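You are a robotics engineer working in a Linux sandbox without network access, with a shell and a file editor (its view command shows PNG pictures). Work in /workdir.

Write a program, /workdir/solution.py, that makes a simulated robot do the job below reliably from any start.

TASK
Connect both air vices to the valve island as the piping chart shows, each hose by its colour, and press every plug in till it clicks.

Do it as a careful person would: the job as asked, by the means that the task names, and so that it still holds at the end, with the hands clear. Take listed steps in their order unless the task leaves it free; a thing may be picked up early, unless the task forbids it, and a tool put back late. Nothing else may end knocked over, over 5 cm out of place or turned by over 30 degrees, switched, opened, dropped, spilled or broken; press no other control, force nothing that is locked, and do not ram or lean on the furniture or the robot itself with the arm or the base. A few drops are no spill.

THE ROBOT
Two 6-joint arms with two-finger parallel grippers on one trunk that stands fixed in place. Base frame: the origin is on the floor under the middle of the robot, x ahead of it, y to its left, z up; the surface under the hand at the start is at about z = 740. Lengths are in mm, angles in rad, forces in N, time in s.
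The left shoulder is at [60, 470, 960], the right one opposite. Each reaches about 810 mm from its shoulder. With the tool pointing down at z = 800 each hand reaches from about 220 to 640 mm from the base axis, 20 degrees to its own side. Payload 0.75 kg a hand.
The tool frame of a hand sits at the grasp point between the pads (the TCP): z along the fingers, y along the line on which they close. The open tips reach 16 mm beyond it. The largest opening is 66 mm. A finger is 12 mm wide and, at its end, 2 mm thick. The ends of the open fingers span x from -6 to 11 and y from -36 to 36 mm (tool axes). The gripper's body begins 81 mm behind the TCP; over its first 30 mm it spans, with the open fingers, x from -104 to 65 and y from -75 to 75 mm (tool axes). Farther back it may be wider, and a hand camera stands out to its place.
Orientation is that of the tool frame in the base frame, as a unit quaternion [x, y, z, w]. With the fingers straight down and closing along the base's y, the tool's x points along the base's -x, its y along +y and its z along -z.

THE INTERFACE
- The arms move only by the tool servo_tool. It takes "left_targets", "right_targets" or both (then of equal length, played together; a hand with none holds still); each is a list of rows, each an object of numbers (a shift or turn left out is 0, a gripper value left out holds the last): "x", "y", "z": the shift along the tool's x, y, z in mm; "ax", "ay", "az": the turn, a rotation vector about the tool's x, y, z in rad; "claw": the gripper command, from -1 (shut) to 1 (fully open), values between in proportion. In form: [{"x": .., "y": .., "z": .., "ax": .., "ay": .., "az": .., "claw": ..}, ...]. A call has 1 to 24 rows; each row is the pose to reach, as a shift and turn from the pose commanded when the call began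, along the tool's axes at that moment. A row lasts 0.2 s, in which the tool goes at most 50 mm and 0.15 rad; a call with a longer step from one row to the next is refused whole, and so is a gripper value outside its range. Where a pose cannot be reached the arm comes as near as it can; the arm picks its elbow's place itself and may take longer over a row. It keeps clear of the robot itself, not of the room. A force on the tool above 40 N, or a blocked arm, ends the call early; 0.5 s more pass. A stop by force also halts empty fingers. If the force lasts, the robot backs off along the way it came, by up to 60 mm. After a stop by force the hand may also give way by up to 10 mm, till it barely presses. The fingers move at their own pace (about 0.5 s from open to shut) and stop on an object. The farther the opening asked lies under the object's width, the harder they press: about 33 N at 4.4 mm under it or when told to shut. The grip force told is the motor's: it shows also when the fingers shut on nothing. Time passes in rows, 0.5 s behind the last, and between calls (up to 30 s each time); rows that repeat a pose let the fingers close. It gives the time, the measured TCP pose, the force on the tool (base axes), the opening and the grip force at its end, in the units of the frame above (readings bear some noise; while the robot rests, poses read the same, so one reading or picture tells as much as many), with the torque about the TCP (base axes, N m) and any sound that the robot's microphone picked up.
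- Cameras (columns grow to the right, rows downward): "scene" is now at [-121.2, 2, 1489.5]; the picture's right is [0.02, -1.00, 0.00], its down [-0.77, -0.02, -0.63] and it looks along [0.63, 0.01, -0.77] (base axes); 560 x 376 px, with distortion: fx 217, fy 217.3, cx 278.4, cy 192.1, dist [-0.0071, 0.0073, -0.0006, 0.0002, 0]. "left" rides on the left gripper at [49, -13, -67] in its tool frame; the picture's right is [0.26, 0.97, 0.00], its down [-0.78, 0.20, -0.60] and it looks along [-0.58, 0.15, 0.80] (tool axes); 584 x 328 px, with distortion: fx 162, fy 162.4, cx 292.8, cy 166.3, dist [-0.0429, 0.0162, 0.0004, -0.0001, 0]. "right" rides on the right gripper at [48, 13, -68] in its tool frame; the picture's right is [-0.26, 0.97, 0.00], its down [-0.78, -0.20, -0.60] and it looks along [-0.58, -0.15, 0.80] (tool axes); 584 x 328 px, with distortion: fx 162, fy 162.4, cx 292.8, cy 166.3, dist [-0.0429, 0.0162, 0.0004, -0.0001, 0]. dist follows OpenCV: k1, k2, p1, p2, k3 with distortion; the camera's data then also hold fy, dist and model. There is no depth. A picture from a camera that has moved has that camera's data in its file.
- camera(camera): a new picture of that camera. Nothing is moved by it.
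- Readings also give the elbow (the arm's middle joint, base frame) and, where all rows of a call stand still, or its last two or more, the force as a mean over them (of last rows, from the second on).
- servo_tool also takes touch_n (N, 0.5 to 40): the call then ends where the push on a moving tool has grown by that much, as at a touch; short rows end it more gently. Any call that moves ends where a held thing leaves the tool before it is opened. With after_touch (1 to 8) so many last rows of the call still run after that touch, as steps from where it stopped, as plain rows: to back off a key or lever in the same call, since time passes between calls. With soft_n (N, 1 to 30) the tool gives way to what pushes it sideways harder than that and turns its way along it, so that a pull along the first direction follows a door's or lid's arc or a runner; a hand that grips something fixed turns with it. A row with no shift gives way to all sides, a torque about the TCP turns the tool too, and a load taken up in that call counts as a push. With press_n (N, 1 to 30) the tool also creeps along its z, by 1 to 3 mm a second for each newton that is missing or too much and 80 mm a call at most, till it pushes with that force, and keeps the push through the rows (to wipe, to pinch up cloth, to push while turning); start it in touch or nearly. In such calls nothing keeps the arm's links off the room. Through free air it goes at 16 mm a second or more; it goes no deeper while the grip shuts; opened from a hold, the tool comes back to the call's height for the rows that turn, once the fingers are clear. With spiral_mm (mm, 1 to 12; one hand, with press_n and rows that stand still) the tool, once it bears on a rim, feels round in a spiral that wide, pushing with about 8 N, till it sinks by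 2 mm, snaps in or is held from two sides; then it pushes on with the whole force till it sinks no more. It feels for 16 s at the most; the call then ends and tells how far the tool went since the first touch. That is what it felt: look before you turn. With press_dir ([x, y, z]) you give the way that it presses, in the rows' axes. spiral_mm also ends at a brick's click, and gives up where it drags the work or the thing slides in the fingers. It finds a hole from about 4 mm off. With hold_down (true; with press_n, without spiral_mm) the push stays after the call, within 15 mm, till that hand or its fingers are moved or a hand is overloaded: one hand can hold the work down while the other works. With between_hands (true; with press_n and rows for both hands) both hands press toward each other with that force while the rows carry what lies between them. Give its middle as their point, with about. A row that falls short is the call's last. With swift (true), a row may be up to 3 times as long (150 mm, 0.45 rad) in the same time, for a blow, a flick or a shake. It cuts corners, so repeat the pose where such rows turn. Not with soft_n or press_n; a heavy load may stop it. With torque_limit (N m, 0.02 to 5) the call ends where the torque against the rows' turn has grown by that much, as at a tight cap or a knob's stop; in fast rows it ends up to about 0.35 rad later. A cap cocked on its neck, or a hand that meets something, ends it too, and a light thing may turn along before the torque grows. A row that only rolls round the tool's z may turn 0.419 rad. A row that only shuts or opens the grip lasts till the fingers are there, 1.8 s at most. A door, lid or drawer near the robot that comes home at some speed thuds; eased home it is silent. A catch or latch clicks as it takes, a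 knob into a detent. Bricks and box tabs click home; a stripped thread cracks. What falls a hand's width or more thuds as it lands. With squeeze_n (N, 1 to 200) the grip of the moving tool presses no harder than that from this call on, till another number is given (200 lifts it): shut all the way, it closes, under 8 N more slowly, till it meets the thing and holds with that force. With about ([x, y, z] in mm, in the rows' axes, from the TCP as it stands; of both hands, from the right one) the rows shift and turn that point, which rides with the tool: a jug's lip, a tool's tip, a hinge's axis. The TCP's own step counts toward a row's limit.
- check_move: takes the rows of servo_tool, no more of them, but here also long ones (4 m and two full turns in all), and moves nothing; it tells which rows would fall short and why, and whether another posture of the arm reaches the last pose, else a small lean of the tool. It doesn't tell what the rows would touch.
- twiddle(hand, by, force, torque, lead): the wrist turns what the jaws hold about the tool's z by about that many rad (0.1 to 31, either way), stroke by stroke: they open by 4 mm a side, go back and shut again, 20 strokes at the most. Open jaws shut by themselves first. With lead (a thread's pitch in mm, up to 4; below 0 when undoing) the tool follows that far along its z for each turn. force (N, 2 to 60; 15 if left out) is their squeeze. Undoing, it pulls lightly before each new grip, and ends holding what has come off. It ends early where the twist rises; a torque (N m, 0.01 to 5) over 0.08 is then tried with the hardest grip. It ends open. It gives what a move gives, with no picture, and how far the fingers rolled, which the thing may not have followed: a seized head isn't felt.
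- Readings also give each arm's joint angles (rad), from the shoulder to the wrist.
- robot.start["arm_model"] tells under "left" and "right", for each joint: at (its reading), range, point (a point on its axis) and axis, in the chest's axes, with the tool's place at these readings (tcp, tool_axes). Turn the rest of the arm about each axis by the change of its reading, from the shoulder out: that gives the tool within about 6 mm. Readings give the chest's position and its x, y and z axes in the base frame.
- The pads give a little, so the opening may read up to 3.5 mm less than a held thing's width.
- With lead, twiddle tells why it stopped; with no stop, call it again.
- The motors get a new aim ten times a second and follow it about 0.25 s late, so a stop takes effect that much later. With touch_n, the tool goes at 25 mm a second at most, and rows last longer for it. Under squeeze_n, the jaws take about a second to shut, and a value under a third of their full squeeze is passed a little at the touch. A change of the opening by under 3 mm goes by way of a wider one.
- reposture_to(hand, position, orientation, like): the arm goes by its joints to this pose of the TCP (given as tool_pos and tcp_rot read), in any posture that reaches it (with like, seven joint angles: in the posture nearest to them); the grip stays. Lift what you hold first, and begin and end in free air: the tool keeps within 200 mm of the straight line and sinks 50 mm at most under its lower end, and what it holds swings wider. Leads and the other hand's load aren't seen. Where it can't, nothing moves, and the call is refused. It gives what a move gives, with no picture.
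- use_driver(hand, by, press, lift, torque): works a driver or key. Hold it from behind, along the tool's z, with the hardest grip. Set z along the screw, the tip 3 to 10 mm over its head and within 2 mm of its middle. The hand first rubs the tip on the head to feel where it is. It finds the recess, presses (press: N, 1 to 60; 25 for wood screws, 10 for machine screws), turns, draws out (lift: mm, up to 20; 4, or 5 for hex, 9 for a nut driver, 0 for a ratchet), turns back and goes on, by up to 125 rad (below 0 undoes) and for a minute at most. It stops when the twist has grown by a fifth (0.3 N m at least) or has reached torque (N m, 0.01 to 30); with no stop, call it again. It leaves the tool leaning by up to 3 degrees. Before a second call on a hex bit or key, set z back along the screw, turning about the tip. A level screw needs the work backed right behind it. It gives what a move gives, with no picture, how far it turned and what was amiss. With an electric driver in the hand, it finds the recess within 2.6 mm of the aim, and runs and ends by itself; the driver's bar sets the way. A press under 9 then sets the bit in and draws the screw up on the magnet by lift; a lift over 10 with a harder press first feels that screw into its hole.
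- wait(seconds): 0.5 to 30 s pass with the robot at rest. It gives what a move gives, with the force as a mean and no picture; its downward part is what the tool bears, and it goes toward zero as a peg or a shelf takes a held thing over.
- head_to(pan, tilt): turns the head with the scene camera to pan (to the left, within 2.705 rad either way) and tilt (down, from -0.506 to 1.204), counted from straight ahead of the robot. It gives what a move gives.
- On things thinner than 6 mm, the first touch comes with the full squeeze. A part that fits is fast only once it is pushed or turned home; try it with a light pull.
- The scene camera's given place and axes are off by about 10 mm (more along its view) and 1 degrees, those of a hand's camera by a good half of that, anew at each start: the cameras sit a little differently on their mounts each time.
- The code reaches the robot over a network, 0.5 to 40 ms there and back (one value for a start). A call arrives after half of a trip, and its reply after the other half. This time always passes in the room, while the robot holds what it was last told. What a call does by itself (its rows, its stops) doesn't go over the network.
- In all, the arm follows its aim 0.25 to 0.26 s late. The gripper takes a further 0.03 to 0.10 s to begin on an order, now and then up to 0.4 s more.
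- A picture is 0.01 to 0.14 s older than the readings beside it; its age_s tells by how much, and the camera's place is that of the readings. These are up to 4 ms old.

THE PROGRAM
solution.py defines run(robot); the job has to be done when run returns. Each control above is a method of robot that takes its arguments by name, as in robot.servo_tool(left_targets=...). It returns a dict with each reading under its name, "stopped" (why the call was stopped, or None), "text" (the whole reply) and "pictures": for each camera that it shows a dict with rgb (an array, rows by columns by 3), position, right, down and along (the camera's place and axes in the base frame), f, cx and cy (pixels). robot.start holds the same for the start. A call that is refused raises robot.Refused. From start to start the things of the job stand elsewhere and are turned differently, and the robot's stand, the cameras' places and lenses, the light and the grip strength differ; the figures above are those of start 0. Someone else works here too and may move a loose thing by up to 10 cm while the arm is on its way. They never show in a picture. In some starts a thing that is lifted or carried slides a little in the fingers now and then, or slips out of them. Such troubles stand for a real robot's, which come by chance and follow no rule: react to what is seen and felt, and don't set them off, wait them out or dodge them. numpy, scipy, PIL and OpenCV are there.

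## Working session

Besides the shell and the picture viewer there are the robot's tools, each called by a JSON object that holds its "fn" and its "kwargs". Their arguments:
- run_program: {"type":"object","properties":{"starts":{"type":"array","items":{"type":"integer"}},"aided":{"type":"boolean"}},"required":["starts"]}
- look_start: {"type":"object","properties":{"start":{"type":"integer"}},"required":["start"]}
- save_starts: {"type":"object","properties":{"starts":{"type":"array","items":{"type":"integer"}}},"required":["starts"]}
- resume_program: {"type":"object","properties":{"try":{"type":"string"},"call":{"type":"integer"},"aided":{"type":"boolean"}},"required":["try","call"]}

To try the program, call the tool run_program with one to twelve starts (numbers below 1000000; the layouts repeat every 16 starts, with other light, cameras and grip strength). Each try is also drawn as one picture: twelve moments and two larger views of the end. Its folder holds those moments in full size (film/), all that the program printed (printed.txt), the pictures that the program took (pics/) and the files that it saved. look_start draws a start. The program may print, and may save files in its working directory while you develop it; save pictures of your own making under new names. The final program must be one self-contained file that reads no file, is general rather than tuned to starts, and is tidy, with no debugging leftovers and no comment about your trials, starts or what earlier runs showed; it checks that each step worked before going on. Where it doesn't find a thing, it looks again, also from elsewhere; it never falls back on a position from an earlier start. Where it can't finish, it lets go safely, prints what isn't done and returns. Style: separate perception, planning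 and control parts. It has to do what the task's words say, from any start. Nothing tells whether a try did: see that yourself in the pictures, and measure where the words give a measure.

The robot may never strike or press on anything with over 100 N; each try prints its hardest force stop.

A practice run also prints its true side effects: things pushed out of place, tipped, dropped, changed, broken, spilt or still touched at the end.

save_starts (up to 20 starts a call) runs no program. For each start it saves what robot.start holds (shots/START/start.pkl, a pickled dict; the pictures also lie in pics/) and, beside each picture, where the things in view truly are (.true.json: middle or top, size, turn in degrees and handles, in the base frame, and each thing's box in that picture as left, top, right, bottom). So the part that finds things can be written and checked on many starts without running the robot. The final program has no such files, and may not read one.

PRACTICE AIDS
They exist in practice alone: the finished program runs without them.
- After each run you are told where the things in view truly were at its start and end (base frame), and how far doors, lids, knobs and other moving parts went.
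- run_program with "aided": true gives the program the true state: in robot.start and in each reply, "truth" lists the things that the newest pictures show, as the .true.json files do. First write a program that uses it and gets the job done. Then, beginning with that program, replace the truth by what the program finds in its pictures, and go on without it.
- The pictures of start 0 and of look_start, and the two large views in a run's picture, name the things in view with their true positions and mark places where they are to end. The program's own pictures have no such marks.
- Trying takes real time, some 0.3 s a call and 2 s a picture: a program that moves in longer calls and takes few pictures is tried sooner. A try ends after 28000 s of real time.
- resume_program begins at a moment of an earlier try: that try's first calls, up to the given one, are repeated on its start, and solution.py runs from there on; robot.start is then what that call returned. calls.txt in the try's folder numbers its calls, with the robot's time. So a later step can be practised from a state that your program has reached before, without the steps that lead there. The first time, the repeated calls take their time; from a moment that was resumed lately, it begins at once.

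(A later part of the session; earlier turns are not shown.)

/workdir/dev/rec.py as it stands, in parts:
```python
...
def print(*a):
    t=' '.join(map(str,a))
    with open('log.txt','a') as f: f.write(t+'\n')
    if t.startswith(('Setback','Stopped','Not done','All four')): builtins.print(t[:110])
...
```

View /workdir/runs/019_start38/film.png

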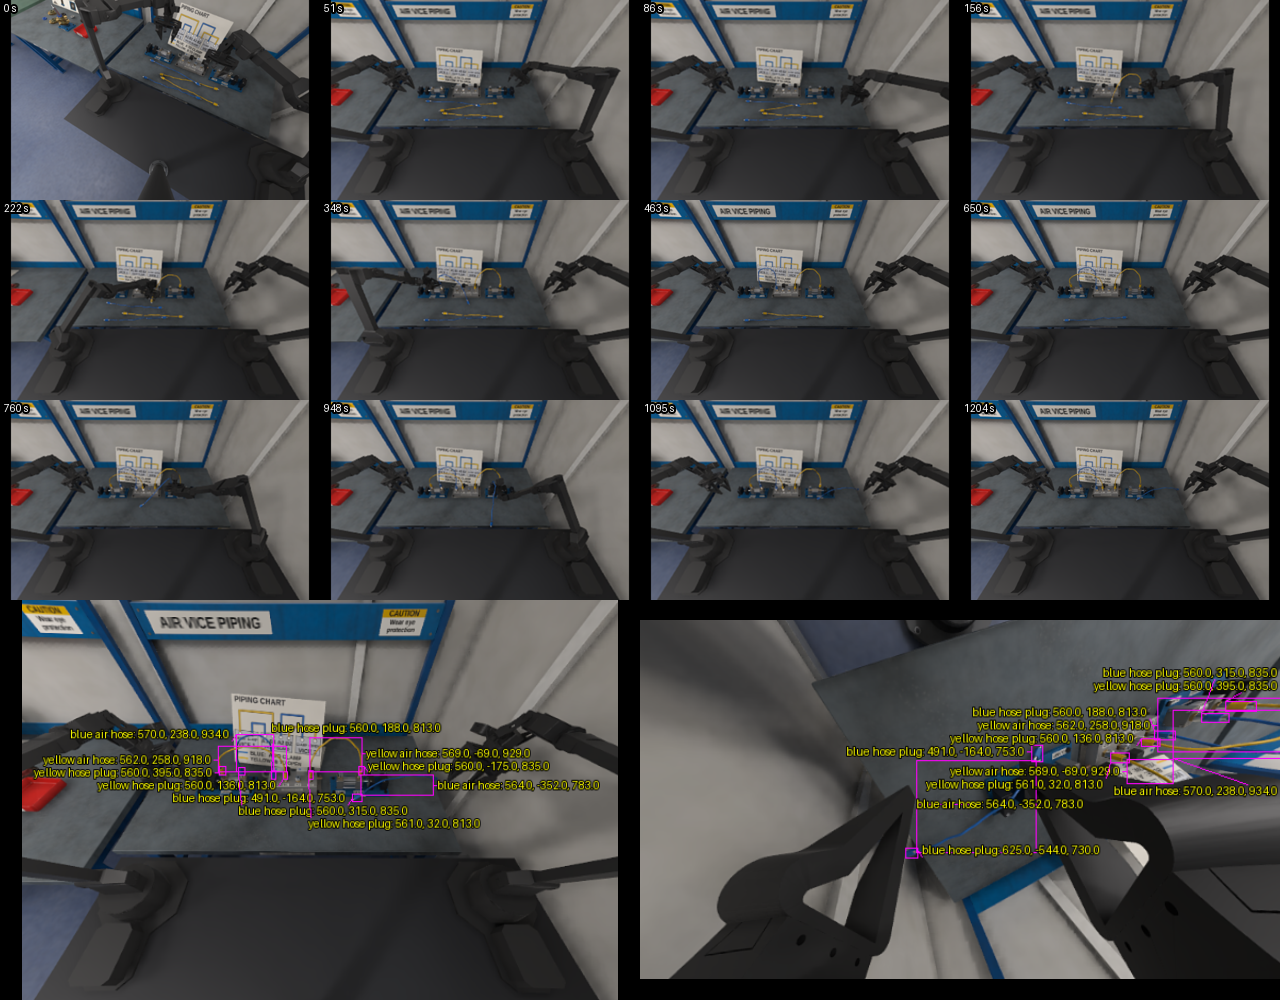

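```bash
cd /workdir && cat > dev/ins.py <<'E'
# one line per insertion try of the steps that needed more than one try or had a setback
import sys,re,glob
for d in sum((sorted(glob.glob('/workdir/runs/'+g)) for g in sys.argv[1:]),[]):
    blocks=open(d+'/log.txt').read().split('] step ')[1:]; n=0
    for b in blocks:
        L=b.split('\n')
        if sum('] felt' in l for l in L)>1 or any('Setback' in l or 'force on the tool' in l or 'thud' in l for l in L):
            print(d[-11:].lstrip('/'),L[0][:120])
            for i,l in enumerate(L[1:]):
                g=lambda p:(re.search(p,l) or [0,''])[1]
                if '] hold' in l: tt='p'+g(r' p(\d+) ')+' truetilt '+g(r'true.*? tilt (\d+)')+' w '+g(r' w (\S+)')
                if '] over' in l: print('    ',tt,'over',g(r'up\) (\[.*?\])'),end='')
                if '] felt' in l: print(' felt',g(r'up\) (\[.*?\])'),'went',g(r'touch: (\[.*?\])'),g(r'click (\w+)'))
                if '] pressed' in l: print('        pressed',g(r'up\) (\[.*?\])'),'F',g(r'F (\[.*?\])'),g(r'click (\w+)'))
                if 'Setback' in l or 'thud' in l: print('    ',L[i][:14].split(']')[0] if 'Setback' in l else '',l[:125])
E
python3 dev/ins.py '019_*' | sed 's/  */ /g'
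```

```text
019_start32 yellow [ 413. -262. 748.] -> OPEN 2 right lean 25 side [-0.01 0. 1. ] w 34.0 reach 7.9 heading 0 cost 2.9
 p37 truetilt 1 w 17.2 over [-0.12 0.9 6.25] felt [ 6.44 7.69 -3.04] went [3.4, 5.6, -3.6] False
 p39 truetilt 4 w 15.0 over [-3.91 -0.27 5.75] felt [ 2.59 1.91 -0.55] went [3.3, 0.0, -2.1] False
 p41 truetilt 6 w 15.2 over [-8.47 0.25 5.72] felt [-5.49 -0.87 -5.85] went [0.2, -3.1, -5.8] False
 pressed [ -6.84 -0.69 -11.35] F [7.5, 5.2, 29.3] False
 [135 p41 t252 Setback: the plug did not click home.
019_start32 yellow [370. -10. 760.] -> B2 left lean 35 side [-0.73 0.35 0.59] w 34.0 reach 11.0 heading 0 cost 4.7
 [257 p73 t472 Setback: the fingers shut to 8.8 mm, so the grip has missed.
019_start32 blue [454. -28. 757.] -> A1 left lean 15 side [-0.83 0.04 0.55] w 34.0 reach 8.0 heading 0 cost 4.6
 p146 truetilt 6 w 15.0 over [ 0.32 -0.66 6.59] felt [ 11.63 9.35 -15.88] went [9.7, 11.2, -14.2] False
 p148 truetilt 3 w 15.0 over [-4.75 0.08 5.86] felt [ -2.4 0.37 -11.58] went [0.8, -0.2, -6.3] False
 pressed [ -1.99 0.55 -12.04] F [-4.9, 4.7, 37.7] True
019_start38 blue [318. -42. 748.] -> CLAMP 2 right lean 25 side [-0.01 -0. 1. ] w 34.0 reach 7.9 heading 10 cost 3.2
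 p115 truetilt 2 w 16.9 over [-1.84 -2.54 4.01] felt [-1.48 -4.22 0.66] went [-1.8, -3.0, -0.7] False
 p117 truetilt 12 w 16.9 over [-4.12 0.52 5.24] felt [-0.08 2.56 -0.55] went [1.0, 1.1, -0.7] False
 p119 truetilt 11 w 16.9 over [-8.29 -0.46 7.36] felt [-6.38 0.52 -6.24] went [1.3, 0.7, -2.5] False
 pressed [-6.27 -1.17 -8.76] F [2.0, -3.9, 30.3] False
 [442 p119 t815 Setback: the plug did not click home.
 call 445 s Setback: the right arm was stopped: stopped in row 4 (right hand): the force on the tool passed its limit at 40 N (the readin
019_start38 blue [565. -93. 841.] -> CLAMP 2 right lean 15 side [-0.87 -0.49 -0.07] w 34.0 reach 11.0 heading 25 cost 4.3
 p140 truetilt 21 w 14.8 over [-0.14 -0.24 5.55] felt [ -0.98 -8.96 -13.07] went [-1.5, -10.5, -0.5] False
 p142 truetilt 19 w 14.8 over [-4.37 -0.49 6.46] felt [ -0.58 -9.61 -12.91] went [1.5, -9.4, -0.3] False
 p144 truetilt 20 w 14.8 over [-9.91 0.75 5.37] felt [ -2.04 2.29 -10.77] went [3.0, 2.6, -7.4] False
 pressed [ -2.03 2.15 -12.06] F [6.6, 2.4, 34.4] False
 [547 p144 t101 Setback: the plug did not click home.
 call 553 servo_tool ['heard: thud']
019_start39 blue [274. 51. 755.] -> A1 left lean 35 side [-0.65 -0.23 0.72] w 34.0 reach 11.0 heading 0 cost 4.0
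 p102 truetilt 4 w 14.8 over [-1.99 0.39 3.98] felt [-4.19 -0.48 -4.23] went [-5.0, 0.0, -4.5] False
 pressed [ -9.15 2.23 -15.62] F [7.7, -10.6, 37.1] False
 call 370 s Setback: the left arm was stopped: stopped in row 2 (left hand): the force on the tool passed its limit at 40 N (the readings
019_start43 blue [ 383. -253. 748.] -> CLAMP 2 right lean 35 side [-0.01 0. 1. ] w 34.0 reach 7.9 heading 50 cost 3.2
 p37 truetilt 5 w 16.6 over [-0.74 0.49 6.7 ] felt [-11.61 -0.97 -12.15] went [-8.3, -9.9, -12.4] False
 p39 truetilt 16 w 14.8 over [3.74 0.96 5.96] felt [-6.54 -2.74 -9.28] went [-5.2, -11.0, -9.6] False
 pressed [ -6.52 -3.47 -10.9 ] F [0.3, -0.2, 33.1] False
 p41 truetilt 22 w 14.8 over [ 9.69 -0.53 6.21] felt [15.63 -0.53 -4.13] went [2.0, 2.8, -3.6] False
 [126 p41 t241 Setback: the plug did not click home.
019_start43 blue [ 378. -266. 748.] -> CLAMP 2 right lean 15 side [-0.01 0. 1. ] w 34.0 reach 7.9 heading -5 cost 6.1
 p88 truetilt 10 w 16.9 over [-1.56 0.06 6.65] felt [ -0.21 17.37 -15.4 ] went [0.5, 15.6, -13.2] False
 p90 truetilt 12 w 16.9 over [-3.87 0.49 5.8 ] felt [ -4.36 14.02 -13.77] went [-1.0, 12.0, -10.9] False
 p92 truetilt 26 w 16.0 over [-9.01 0.09 6.18] felt [-15.46 13.31 -15.16] went [-6.0, 11.5, -9.8] False
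 [328 p92 t647 Setback: the plug did not click home.
019_start43 yellow [407. 49. 748.] -> OPEN 1 left lean 15 side [-0.1 -0. 1. ] w 34.0 reach 7.0 heading -5 cost 4.0
 p139 truetilt 7 w 14.9 over [-0.36 0.38 5.93] felt [ 6.6 0.17 -1.26] went [4.0, 0.5, -6.6] False
 p141 truetilt 4 w 14.8 over [-4.82 0.9 4.95] felt [-14.74 -2.23 -8.27] went [-12.2, -2.4, -12.0] False
 p143 truetilt 5 w 14.8 over [-0.12 -0.28 5.88] felt [ 3.9 0.01 -2.91] went [2.0, 0.8, -6.2] False
 [531 p143 t101 Setback: the plug did not click home.
019_start43 blue [ 238. -190. 748.] -> CLAMP 2 right lean 15 side [ 0.16 -0.01 0.99] w 34.0 reach 6.3 heading -5 cost 7.0
 p190 truetilt 1 w 15.1 over [-0.4 0.13 6.18] felt [-1.39 -1.45 -6.64] went [-2.8, -4.0, -6.3] False
 pressed [ -1.7 -0.75 -12.31] F [11.7, 2.8, 26.1] False
 call 724 s Setback: the right arm was stopped: stopped in row 5 (right hand): the force on the tool passed its limit at 40 N (the readin
019_start44 yellow [406. 11. 757.] -> B1 left lean 35 side [-0.45 -0.46 0.76] w 34.0 reach 11.0 heading 20 cost 2.3
 call 147 s Setback: the left arm was stopped: stopped in row 3 (left hand): the force on the tool passed its limit at 40 N (the readings
019_start44 yellow [409. 6. 757.] -> B1 right lean 35 side [-0.47 -0.43 0.77] w 34.0 reach 11.0 heading 0 cost 3.2
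 p71 truetilt 1 w 14.8 over [-0.66 -0.67 5.94] felt [ 2.03 -0.31 0.18] went [0.7, -0.5, -0.3] False
 p73 truetilt 1 w 14.8 over [-3.32 -0.4 6.73] felt [-0.57 -0.9 -5.42] went [1.0, -2.4, -6.3] False
 pressed [ -0.8 -0.35 -11.22] F [9.0, 13.9, 17.6] True
019_start44 blue [ 267. -201. 754.] -> CLAMP 2 right lean 35 side [-0.57 -0.31 0.76] w 34.0 reach 11.0 heading 0 cost 0.8
 p151 truetilt 4 w 14.8 over [-0.28 0.4 6. ] felt [ 3.75 9.89 -0.1 ] went [2.7, 9.3, -0.1] False
 p153 truetilt 5 w 14.8 over [-4.5 0.22 6.22] felt [-4.21 -2.76 0.14] went [-1.4, -4.0, -0.3] False
 p155 truetilt 5 w 14.8 over [-8.33 -0.58 6.07] felt [-15.48 -11.83 -21.49] went [-8.0, -12.5, -22.0] False
 [560 p155 t105 Setback: the plug did not click home.
019_start45 blue [ 348. -223. 748.] -> CLAMP 2 right lean 35 side [-0.01 -0. 1. ] w 34.0 reach 7.9 heading 0 cost 2.9
 [275 p87 t473 Setback: the right arm was stopped: stopped in row 1 (right hand): the held thing left the tool; the commanded pose is now th
019_start45 blue [321. 22. 756.] -> A2 right lean 35 side [-0.53 0.41 0.74] w 34.0 reach 11.0 heading 0 cost 3.0
 [383 p119 t649 Setback: the plug does not lie as it was seen.
019_start45 blue [326. 195. 748.] -> CLAMP 1 left lean 35 side [-0.01 0. 1. ] w 34.0 reach 7.9 heading 0 cost 2.9
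 [498 p151 t837 Setback: the left arm was stopped: stopped in row 2 (left hand): the held thing left the tool; the commanded pose is now the 
019_start45 blue [410. -57. 757.] -> A1 left lean 25 side [-0.75 -0.14 0.65] w 34.0 reach 11.0 heading -10 cost 2.5
 call 602 s Setback: the left arm was stopped: stopped in row 24 (left hand): the force on the tool passed its limit at 40 N (the reading
```

```bash
cd /workdir && wc -l src/*.py && cat mk.sh && cat src/a_*.py src/b_*.py
```

```text
  140 src/a_geometry.py
  298 src/b_camera.py
  119 src/c_ports.py
  361 src/d_hoses.py
   88 src/e_clearance.py
  102 src/f_motion.py
  338 src/g_steps.py
  145 src/h_control.py
  266 src/i_job.py
 1857 total
#!/bin/bash
cd /workdir; if [ "$1" = final ]; then cat src/*.py | grep -v '^ *self\.note(' > solution.py; else cat src/*.py dev/rec.py dev/log.py $@ > solution.py; fi; python3 -c "import ast;ast.parse(open('/workdir/solution.py').read())"; wc -l solution.py
"""Pipe two air vices to a valve island with four push-in hoses.

The file has five parts: geometry, perception, planning, control and the job itself.
Lengths are in mm, angles in rad, forces in N, and places in the robot's base frame.
"""
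import itertools
from dataclasses import dataclass, field, replace

import cv2
import numpy as np
from scipy.spatial.transform import Rotation

# ======================================================================================
# Geometry: the robot's build and the make of the parts
# ======================================================================================

SIDE = {'left': 1.0, 'right': -1.0}
UP = np.array([0.0, 0.0, 1.0])
TABLE_Z = 740.0
DECK_EDGE, DECK_Z = 182.0, 835.0

SHOULDER = np.array([60.0, 470.0, 960.0])
UPPER_ARM = np.array([59.55, 0.0, 300.0])
FOREARM = 300.0
HAND = 199.7
JOINT_MIN = np.array([-3.05, -1.81, 0.035, -3.05, -1.83, -3.05])
JOINT_MAX = np.array([3.05, 1.22, 3.106, 3.05, 2.199, 3.05])

# Corners of a finger and of its pad in tool axes, y counted from the pad; then a fingertip's back and front corner.
FINGER = np.array([[x, y, z] for z, back, front, outer in ((17, -6.5, 7.5, 3), (-45, -9, 17, 36), (-81, -20, 20, 36))
                   for x in (back, front) for y in (-0.5, outer)])
PAD = np.array([[x, y, z] for z, inner in ((17, 0.3), (-30, 2.5)) for x in (-9, 9) for y in (inner, 30)])
TIP_CORNERS = np.array([(-3.5, 0, 17), (7.5, 0, 17)])

# The ports from left to right: name, place along the row, height of the mouth.
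PORTS = {'OPEN 1': (285.0, 823.0), 'CLAMP 1': (205.0, 823.0), 'A1': (78.0, 801.0), 'B1': (26.0, 801.0),
         'A2': (-26.0, 801.0), 'B2': (-78.0, 801.0), 'CLAMP 2': (-205.0, 823.0), 'OPEN 2': (-285.0, 823.0)}

# The piping chart: the two ports and the colour of each hose.
PIPING = (('OPEN 1', 'B1', 'yellow'), ('CLAMP 1', 'A1', 'blue'), ('CLAMP 2', 'A2', 'blue'), ('OPEN 2', 'B2', 'yellow'))
PARTNER = {port: other for *pair, _ in PIPING for port, other in (pair, pair[::-1])}

# A plug, measured from its middle toward the stem's tip, and the hose between two plugs.
PLUG_HALF = 23.0
PLUG_BODY = (-13.8, 11.5)
COLLAR_END = -22.4
PLUG_FLAT, PLUG_CORNER, PLUG_RADIUS = 8.0, 9.24, 9.0
STEM_DEPTH = 11.0
HOSE_RADIUS = 3.0
HOSE_LENGTH = 380.0
COLOURS = ('blue', 'yellow')
# What the opening reads with a plug held across its flats and across its corners.
HELD_WIDTHS = (14.8, 17.1)

rad = np.radians


def unit(v):
    v = np.asarray(v, float)
    return v / np.maximum(np.linalg.norm(v, axis=-1, keepdims=True), 1e-12)


def norm(v):
    return np.linalg.norm(v, axis=-1)


def rot_y(a):
    c, s = np.cos(a), np.sin(a)
    return np.array([[c, 0, s], [0, 1, 0], [-s, 0, c]])


def rot_z(a):
    c, s = np.cos(a), np.sin(a)
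    return np.array([[c, -s, 0], [s, c, 0], [0, 0, 1]])


def rot(vector):
    return cv2.Rodrigues(np.asarray(vector, float))[0]


def rotvec(matrix):
    return Rotation.from_matrix(matrix).as_rotvec()


def frame(z, x):
    """The axes whose z is `z` and whose x lies nearest to `x`."""
    z = unit(z)
    x = unit(x - z * np.dot(x, z))
    return np.column_stack([x, np.cross(z, x), z])


def arm_chain(hand, q):
    """TCP, tool axes, and a point on and the direction of each joint's axis."""
    s = SIDE[hand]
    shoulder = SHOULDER * [1, s, 1]
    r1 = rot_z(-s * q[0])
    r2 = r1 @ rot_y(q[1])
    r3 = r2 @ rot_y(q[2])
    r4 = r3 @ rot_z(-s * q[3])
    r5 = r4 @ rot_y(q[4])
    axes = r5 @ rot_z(-s * q[5])
    elbow = shoulder + r2 @ UPPER_ARM
    wrist = elbow + FOREARM * r3[:, 2]
    points = np.array([shoulder, shoulder, elbow, wrist, wrist, wrist])
    directions = np.array([-s * UP, r1[:, 1], r1[:, 1], -s * r3[:, 2], r4[:, 1], -s * r5[:, 2]])
    return wrist + HAND * axes[:, 2], axes, points, directions


def forward(hand, q):
    return arm_chain(hand, q)[:2]


def jacobian(hand, q):
    tcp, _, points, directions = arm_chain(hand, q)
    return np.vstack([np.cross(directions, tcp - points).T, directions.T])


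def inverse(hand, tcp, axes):
    """Joint angles for a tool pose with the wrist bent its usual way, or None."""
    s = SIDE[hand]
    w = tcp - HAND * axes[:, 2] - SHOULDER * [1, s, 1]
    upper, span = norm(UPPER_ARM), norm(w)
    if not 120 < span < upper + FOREARM - 1:
        return None
    crank = np.arctan2(UPPER_ARM[0], UPPER_ARM[2])
    q1 = -s * np.arctan2(w[1], w[0])
    q2 = (np.arctan2(np.hypot(w[0], w[1]), w[2]) - crank
          - np.arccos((upper ** 2 + span ** 2 - FOREARM ** 2) / (2 * upper * span)))
    q3 = np.pi + crank - np.arccos((upper ** 2 + FOREARM ** 2 - span ** 2) / (2 * upper * FOREARM))
    m = (rot_z(-s * q1) @ rot_y(q2 + q3)).T @ axes
    q = np.array([q1, q2, q3, -s * np.arctan2(m[1, 2], m[0, 2]), np.arccos(np.clip(m[2, 2], -1, 1)),
                  -s * np.arctan2(m[2, 1], -m[2, 0])])
    return q if np.all(q > JOINT_MIN) and np.all(q < JOINT_MAX) else None


def viewing_pose(hand, eye, target, ahead):
    """The tool pose whose camera stands at `eye` and sees `target` clear of the fingers."""
    clear_sight = np.array([-0.2, 0.14 * SIDE[hand], 0.97])
    axes = frame(np.subtract(target, eye), -np.asarray(ahead, float)) @ frame(clear_sight, np.array([1.0, 0, 0])).T
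    return eye - axes @ [48, -13 * SIDE[hand], -68], axes


# ======================================================================================
# Perception: cameras and their calibration
# ======================================================================================

@dataclass
class Mount:
    """How a camera truly sits: errors of the joint readings and its pose on the tool."""
    place: np.ndarray
    axes: np.ndarray
    offsets: np.ndarray = field(default_factory=lambda: np.zeros(6))


class View:
    """A picture together with the best known pose of its camera."""

    def __init__(self, name, picture, q=None, opening=None, holding=False):
        self.name, self.q, self.opening, self.holding = name, q, opening, holding
        self.rgb = np.ascontiguousarray(picture['rgb'])
        self.size = np.array(self.rgb.shape[1::-1])
        self.focal = np.array([picture['f'], picture.get('fy', picture['f'])])
        self.centre = np.array([picture['cx'], picture['cy']])
        self.dist = np.array(picture.get('dist', np.zeros(5)), float)
        self.told_place = np.array(picture['position'], float)
        self.told_axes = frame(picture['along'], np.array(picture['right'], float))
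        self.place, self.axes = self.told_place, self.told_axes
        self.tool = None
        self._clear = None
        self._tints = {}

    def told_mount(self):
        if self.q is None:
            return Mount(np.zeros(3), np.eye(3))
        tcp, axes = forward(self.name, self.q)
        return Mount(axes.T @ (self.told_place - tcp), axes.T @ self.told_axes)

    def locate(self, mount):
        """Set the camera's pose from the readings and the calibrated mount."""
        if self.q is None:
            self.tool = self.told_place, self.told_axes
        else:
            self.tool = forward(self.name, self.q + mount.offsets)
        self.place = self.tool[0] + self.tool[1] @ mount.place
        self.axes = self.tool[1] @ mount.axes
        return self

    def depth(self, points):
        return (points - self.place) @ self.axes[:, 2]

    def project(self, points):
        local = (points - self.place) @ self.axes
        xy = local[..., :2] / np.maximum(local[..., 2:], 1e-3)
        x, y = xy[..., 0], xy[..., 1]
        r2 = np.minimum(x * x + y * y, 9.0)
        k1, k2, p1, p2 = self.dist[:4]
        radial = 1 + k1 * r2 + k2 * r2 * r2
        bent = np.stack([x * radial + 2 * p1 * x * y + p2 * (r2 + 2 * x * x),
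                         y * radial + p1 * (r2 + 2 * y * y) + 2 * p2 * x * y], -1)
        return np.clip(bent * self.focal + self.centre, -1e4, 1e4)

    def clear(self):
        """Per pixel, 1 where the hand's own fingers hide nothing; only the near pad can hide a held plug."""
        if self._clear is None:
            self._clear = np.ones(self.rgb.shape[:2], np.float32)
            for side in () if self.q is None else (-SIDE[self.name],) if self.holding else (1, -1):
                corners = (PAD if self.holding else FINGER) + [0, self.opening / 2, 0]
                corners = corners * [1, side, 1] @ self.tool[1].T + self.tool[0]
                blend = np.linspace(0, 1, 12)[:, None, None, None]
                points = (corners[:, None] * blend + corners * (1 - blend)).reshape(-1, 3)
                local = (points - self.place) @ self.axes
                outline = self.project(points[local[:, 2] > 0.34 * norm(local[:, :2])])
                cv2.fillPoly(self._clear, [cv2.convexHull(np.round(outline).astype(np.int32))], 0)
        return self._clear

    def tint(self, colour):
        """Per pixel, how fully it has a hose's colour: 0 on grey, 1 on the hose."""
        if colour not in self._tints:
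            rgb = self.rgb.astype(np.float32) + 2
            cast = np.median((rgb / rgb[..., 1:2])[::4, ::4], axis=(0, 1))
            r, g, b = np.moveaxis(cv2.GaussianBlur(rgb, (0, 0), 0.6) / cast, 2, 0)
            if colour == 'blue':
                teal = cv2.GaussianBlur(g - r - 0.49 * (b - r), (0, 0), 1.0) / np.maximum(b - r, 25)
                tint = (b - r) / (b + r + 25) / 0.5 * np.clip(1 - teal / 0.05, 0, 1)
            else:
                tint = np.minimum((r - b) / 0.66, (g - b) / 0.46) / (r + b + 25)
            self._tints[colour] = np.clip(tint, 0, 1).astype(np.float32)
        return self._tints[colour]

    def cover(self, colour):
        """Per pixel, how likely a hose of the other colour hides this one; nothing hides a held plug."""
        return self.tint(COLOURS[1 - COLOURS.index(colour)]) * (not self.holding)

    def ridge(self, colour):
        """Per pixel, how much it looks like a thin line of a hose's colour."""
        if (colour, 'ridge') not in self._tints:
            disc = cv2.getStructuringElement(cv2.MORPH_ELLIPSE, (11, 11) if self.name in SIDE else (7, 7))
            ridge = cv2.morphologyEx(self.tint(colour), cv2.MORPH_TOPHAT, disc)
            self._tints[colour, 'ridge'] = np.minimum(cv2.GaussianBlur(ridge, (0, 0), 0.8) / 0.7, 1)
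        return self._tints[colour, 'ridge']

    def sample(self, image, points):
        """An image's values at the pixels of these points, and whether they are in clear sight."""
        flat = points.reshape(-1, 3)
        pixels = self.project(flat).astype(np.float32)
        rows = np.pad(pixels, ((0, -len(pixels) % 512), (0, 0))).reshape(-1, 512, 2)
        values = cv2.remap(image, rows, None, cv2.INTER_LINEAR).reshape(-1, *image.shape[2:])[:len(pixels)]
        seen = cv2.remap(self.clear(), rows, None, cv2.INTER_LINEAR).ravel()[:len(pixels)] > 0.99
        seen &= self.depth(flat) > 0.35 * norm(flat - self.place)
        if self.place[0] < DECK_EDGE:
            seen &= (flat[:, 0] - DECK_EDGE) * (self.place[2] - DECK_Z) > (DECK_Z - flat[:, 2]) * (DECK_EDGE - self.place[0])
        return values.reshape(points.shape[:-1] + image.shape[2:]), seen.reshape(points.shape[:-1])

    def normalised(self, pixels):
        matrix = np.array([[self.focal[0], 0, self.centre[0]], [0, self.focal[1], self.centre[1]], [0, 0, 1]])
        pixels = np.asarray(pixels, float).reshape(-1, 1, 2)
        return cv2.undistortPointsIter(pixels, matrix, self.dist, None, None, (3, 30, 1e-8)).reshape(-1, 2)

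    def rays(self, pixels):
        xy = self.normalised(pixels)
        return unit(np.column_stack([xy, np.ones(len(xy))]) @ self.axes.T)

    def at_height(self, pixels, z):
        rays = self.rays(pixels)
        return self.place + rays * (z - self.place[2]) / np.minimum(rays[:, 2:], -1e-3)


def intersect(origins, directions):
    """The point nearest to several lines."""
    across = np.eye(3) - directions[:, :, None] * directions[:, None, :]
    return np.linalg.solve(across.sum(0) + 1e-9 * np.eye(3), np.einsum('nij,nj->i', across, origins))


def may_meet(first, a, second, b):
    """Whether pairs of sight lines come near each other over the bench, given the cameras' errors."""
    u = unit(np.column_stack([a, np.ones(len(a))]) @ first.axes.T)
    v = unit(np.column_stack([b, np.ones(len(b))]) @ second.axes.T)
    points = first.place + np.geomspace(80, 900, 30)[:, None, None] * u
    offset = points - second.place
    near = norm(np.cross(offset, v)) < 20 + 0.12 * norm(offset)
    return np.any(near & (np.sum(offset * v, -1) > 0) & (points[..., 2] > TABLE_Z - 50), 0)


def feature_tracks(views):
    """Features seen in three views or more, each a list of (view, normalised x, normalised y)."""
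    sift = cv2.SIFT_create(contrastThreshold=0.02)
    found = []
    for view in views:
        grey = cv2.cvtColor(view.rgb, cv2.COLOR_RGB2GRAY).astype(np.float32)
        grey = np.clip(grey * 235 / max(np.percentile(grey, 99), 60), 0, 255).astype(np.uint8)
        keys, codes = sift.detectAndCompute(grey, None)
        if len(keys) < 12:
            found.append(None)
            continue
        pixels = np.array([key.pt for key in keys]) - 0.25
        found.append((view.normalised(pixels), np.sqrt(codes / np.maximum(codes.sum(1, keepdims=True), 1e-6))))
    parent = {}

    def root(node):
        while parent.setdefault(node, node) != node:
            node = parent[node]
        return node

    for i, j in itertools.combinations([k for k, f in enumerate(found) if f is not None], 2):
        gap = np.sqrt(np.maximum(2 - 2 * found[i][1] @ found[j][1].T, 0))
        best = gap.argmin(1)
        nearest = np.partition(gap, 1, axis=1)
        first = np.flatnonzero((nearest[:, 0] < 0.8 * nearest[:, 1]) & (gap.argmin(0)[best] == np.arange(len(gap))))
        a, b = found[i][0][first], found[j][0][best[first]]
        keep = (norm(a - b) > 0.03) & may_meet(views[i], a, views[j], b)
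        a, b = a[keep], b[keep]
        if len(a) < 7:
            continue
        _, fits = cv2.findEssentialMat(a, b, np.eye(3), cv2.RANSAC, 0.99, 0.007, 40)
        if fits is None or fits.sum() < max(7, 0.4 * len(a)):
            continue
        for u, v in zip(a[fits.ravel() > 0], b[fits.ravel() > 0]):
            parent[root((i, *u))] = root((j, *v))
    groups = {}
    for node in list(parent):
        groups.setdefault(root(node), []).append(node)
    tracks = []
    for group in groups.values():
        count = np.bincount([node[0] for node in group])
        group = [node for node in group if count[node[0]] == 1]
        if len(group) >= 3:
            tracks.append(group)
    return tracks


class Calibration:
    """Bundle adjustment of each camera's mount and joint offsets, and of the points seen.

    Every view also has a little slack of its own, for what the arm's model leaves out.
    """
    MOUNT_SPREAD = np.r_[[rad(2.5)] * 6, [5.0] * 3, [rad(0.6)] * 3]
    HEAD_SPREAD = np.r_[[1e-6] * 6, [20.0] * 3, [rad(2.0)] * 3]
    SLACK_SPREAD = np.r_[[0.7] * 3, [rad(0.12)] * 3]

    def __init__(self, views):
        self.views = views
        self.names = sorted({view.name for view in views})
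        self.told = {name: next(v for v in views if v.name == name).told_mount() for name in self.names}
        self.spread = np.concatenate([self.MOUNT_SPREAD if name in SIDE else self.HEAD_SPREAD for name in self.names]
                                     + [self.SLACK_SPREAD] * len(views))
        self.state = np.zeros(len(self.spread))
        self.points, self.heights, self.sightings = np.zeros((0, 3)), np.zeros(0), np.zeros((0, 4))
        self.misses = np.zeros(0)
        self._place_views()

    def mount(self, name):
        x = self.state[12 * self.names.index(name):][:12]
        return Mount(self.told[name].place + x[6:9], rot(x[9:12]) @ self.told[name].axes, x[:6].copy())

    def add_landmark(self, track, point, height_known=True):
        """Take in the sightings of a point whose place is roughly known."""
        rows = np.reshape([(k, len(self.points), x, y) for k, x, y in track], (-1, 4))
        self.sightings = np.vstack([self.sightings, rows])
        self.points = np.vstack([self.points, point])
        self.heights = np.append(self.heights, point[2] if height_known else np.nan)

    def add(self, track):
        """Take in the sightings of a feature, if they meet over the bench."""
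        seen = [self.views[int(k)] for k, _, _ in track]
        rays = unit([view.axes @ [x, y, 1] for view, (_, x, y) in zip(seen, track)])
        origins = np.array([view.place for view in seen])
        point = intersect(origins, rays)
        stray = np.median(norm(unit(point - origins) - rays))
        if stray < 0.16 and 700 < point[2] < 1100 and 150 < point[0] < 1100 and abs(point[1]) < 900:
            self.add_landmark(track, point, height_known=False)

    def _place_views(self):
        """Pose all views; return how each one's shift and turn depend on the state."""
        mounts = {name: self.mount(name) for name in self.names}
        effect = np.zeros((len(self.views), 6, len(self.state)))
        for k, view in enumerate(self.views):
            view.locate(mounts[view.name])
            shared, own = 12 * self.names.index(view.name), 12 * len(self.names) + 6 * k
            if view.q is not None:
                _, _, points, directions = arm_chain(view.name, view.q + mounts[view.name].offsets)
                effect[k, :3, shared:shared + 6] = np.cross(directions, view.place - points).T
                effect[k, 3:, shared:shared + 6] = directions.T
            effect[k, :3, shared + 6:shared + 9] = effect[k, 3:, shared + 9:shared + 12] = view.tool[1]
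            effect[k, :, own:own + 6] = np.eye(6)
            view.place = view.place + self.state[own:own + 3]
            view.axes = rot(self.state[own + 3:own + 6]) @ view.axes
        return effect.reshape(-1, len(self.state))

    def _step(self, tolerance):
        effect = self._place_views()
        k, n = self.sightings[:, 0].astype(int), self.sightings[:, 1].astype(int)
        axes = np.array([view.axes for view in self.views])[k]
        arm = self.points[n] - np.array([view.place for view in self.views])[k]
        focal = np.array([view.focal[0] for view in self.views])[k]
        local = np.einsum('nij,ni->nj', axes, arm)
        depth = np.maximum(local[:, 2], 20)
        miss = (local[:, :2] / depth[:, None] - self.sightings[:, 2:]) * focal[:, None]
        self.misses = norm(miss)
        weight = 2 * (local[:, 2] > 30) / (1 + (self.misses / tolerance) ** 2)
        slope = np.zeros((len(k), 2, 3))
        slope[:, 0, 0] = slope[:, 1, 1] = 1
        slope[:, :, 2] = -local[:, :2] / depth[:, None]
        by_point = (slope * (weight * focal / depth)[:, None, None]) @ axes.transpose(0, 2, 1)
        by_view = np.concatenate([-by_point, np.cross(arm[:, None], -by_point)], 2)
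        miss = miss * weight[:, None]

        count, known = len(self.views), np.isfinite(self.heights)
        point_normal = np.tile(np.eye(3) / 300 ** 2, (len(self.points), 1, 1))
        point_pull = np.zeros((len(self.points), 3))
        point_normal[known, 2, 2] += 4
        point_pull[known, 2] = 4 * (self.points[known, 2] - self.heights[known])
        view_normal, view_pull = np.zeros((count, 6, count, 6)), np.zeros((count, 6))
        link = np.zeros((len(self.points), count, 6, 3))
        np.add.at(point_normal, n, by_point.transpose(0, 2, 1) @ by_point)
        np.add.at(point_pull, n, np.einsum('nij,ni->nj', by_point, miss))
        np.add.at(view_normal, (k, slice(None), k), by_view.transpose(0, 2, 1) @ by_view)
        np.add.at(view_pull, k, np.einsum('nij,ni->nj', by_view, miss))
        link[n, k] = by_view.transpose(0, 2, 1) @ by_point
        link = link.reshape(len(self.points), 6 * count, 3)
        point_inverse = np.linalg.inv(point_normal)
        through = link @ point_inverse
        normal = view_normal.reshape(6 * count, -1) - np.tensordot(through, link, axes=([0, 2], [0, 2]))
        pull = view_pull.ravel() - np.einsum('nij,nj->i', through, point_pull)
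        change = -np.linalg.solve(effect.T @ normal @ effect + np.diag(self.spread ** -2),
                                  effect.T @ pull + self.state / self.spread ** 2)
        self.state += change
        self.points -= np.einsum('nij,nj->ni', point_inverse, point_pull + (effect @ change) @ link)

    def solve(self, tolerances):
        for tolerance in tolerances:
            for _ in range(5):
                self._step(tolerance)
        self._place_views()

    def support(self, name):
        """How many sightings of this camera agree with the solution."""
        own = np.array([view.name == name for view in self.views])[self.sightings[:, 0].astype(int)]
        return int(np.sum(own & (self.misses < 1.0)))
```

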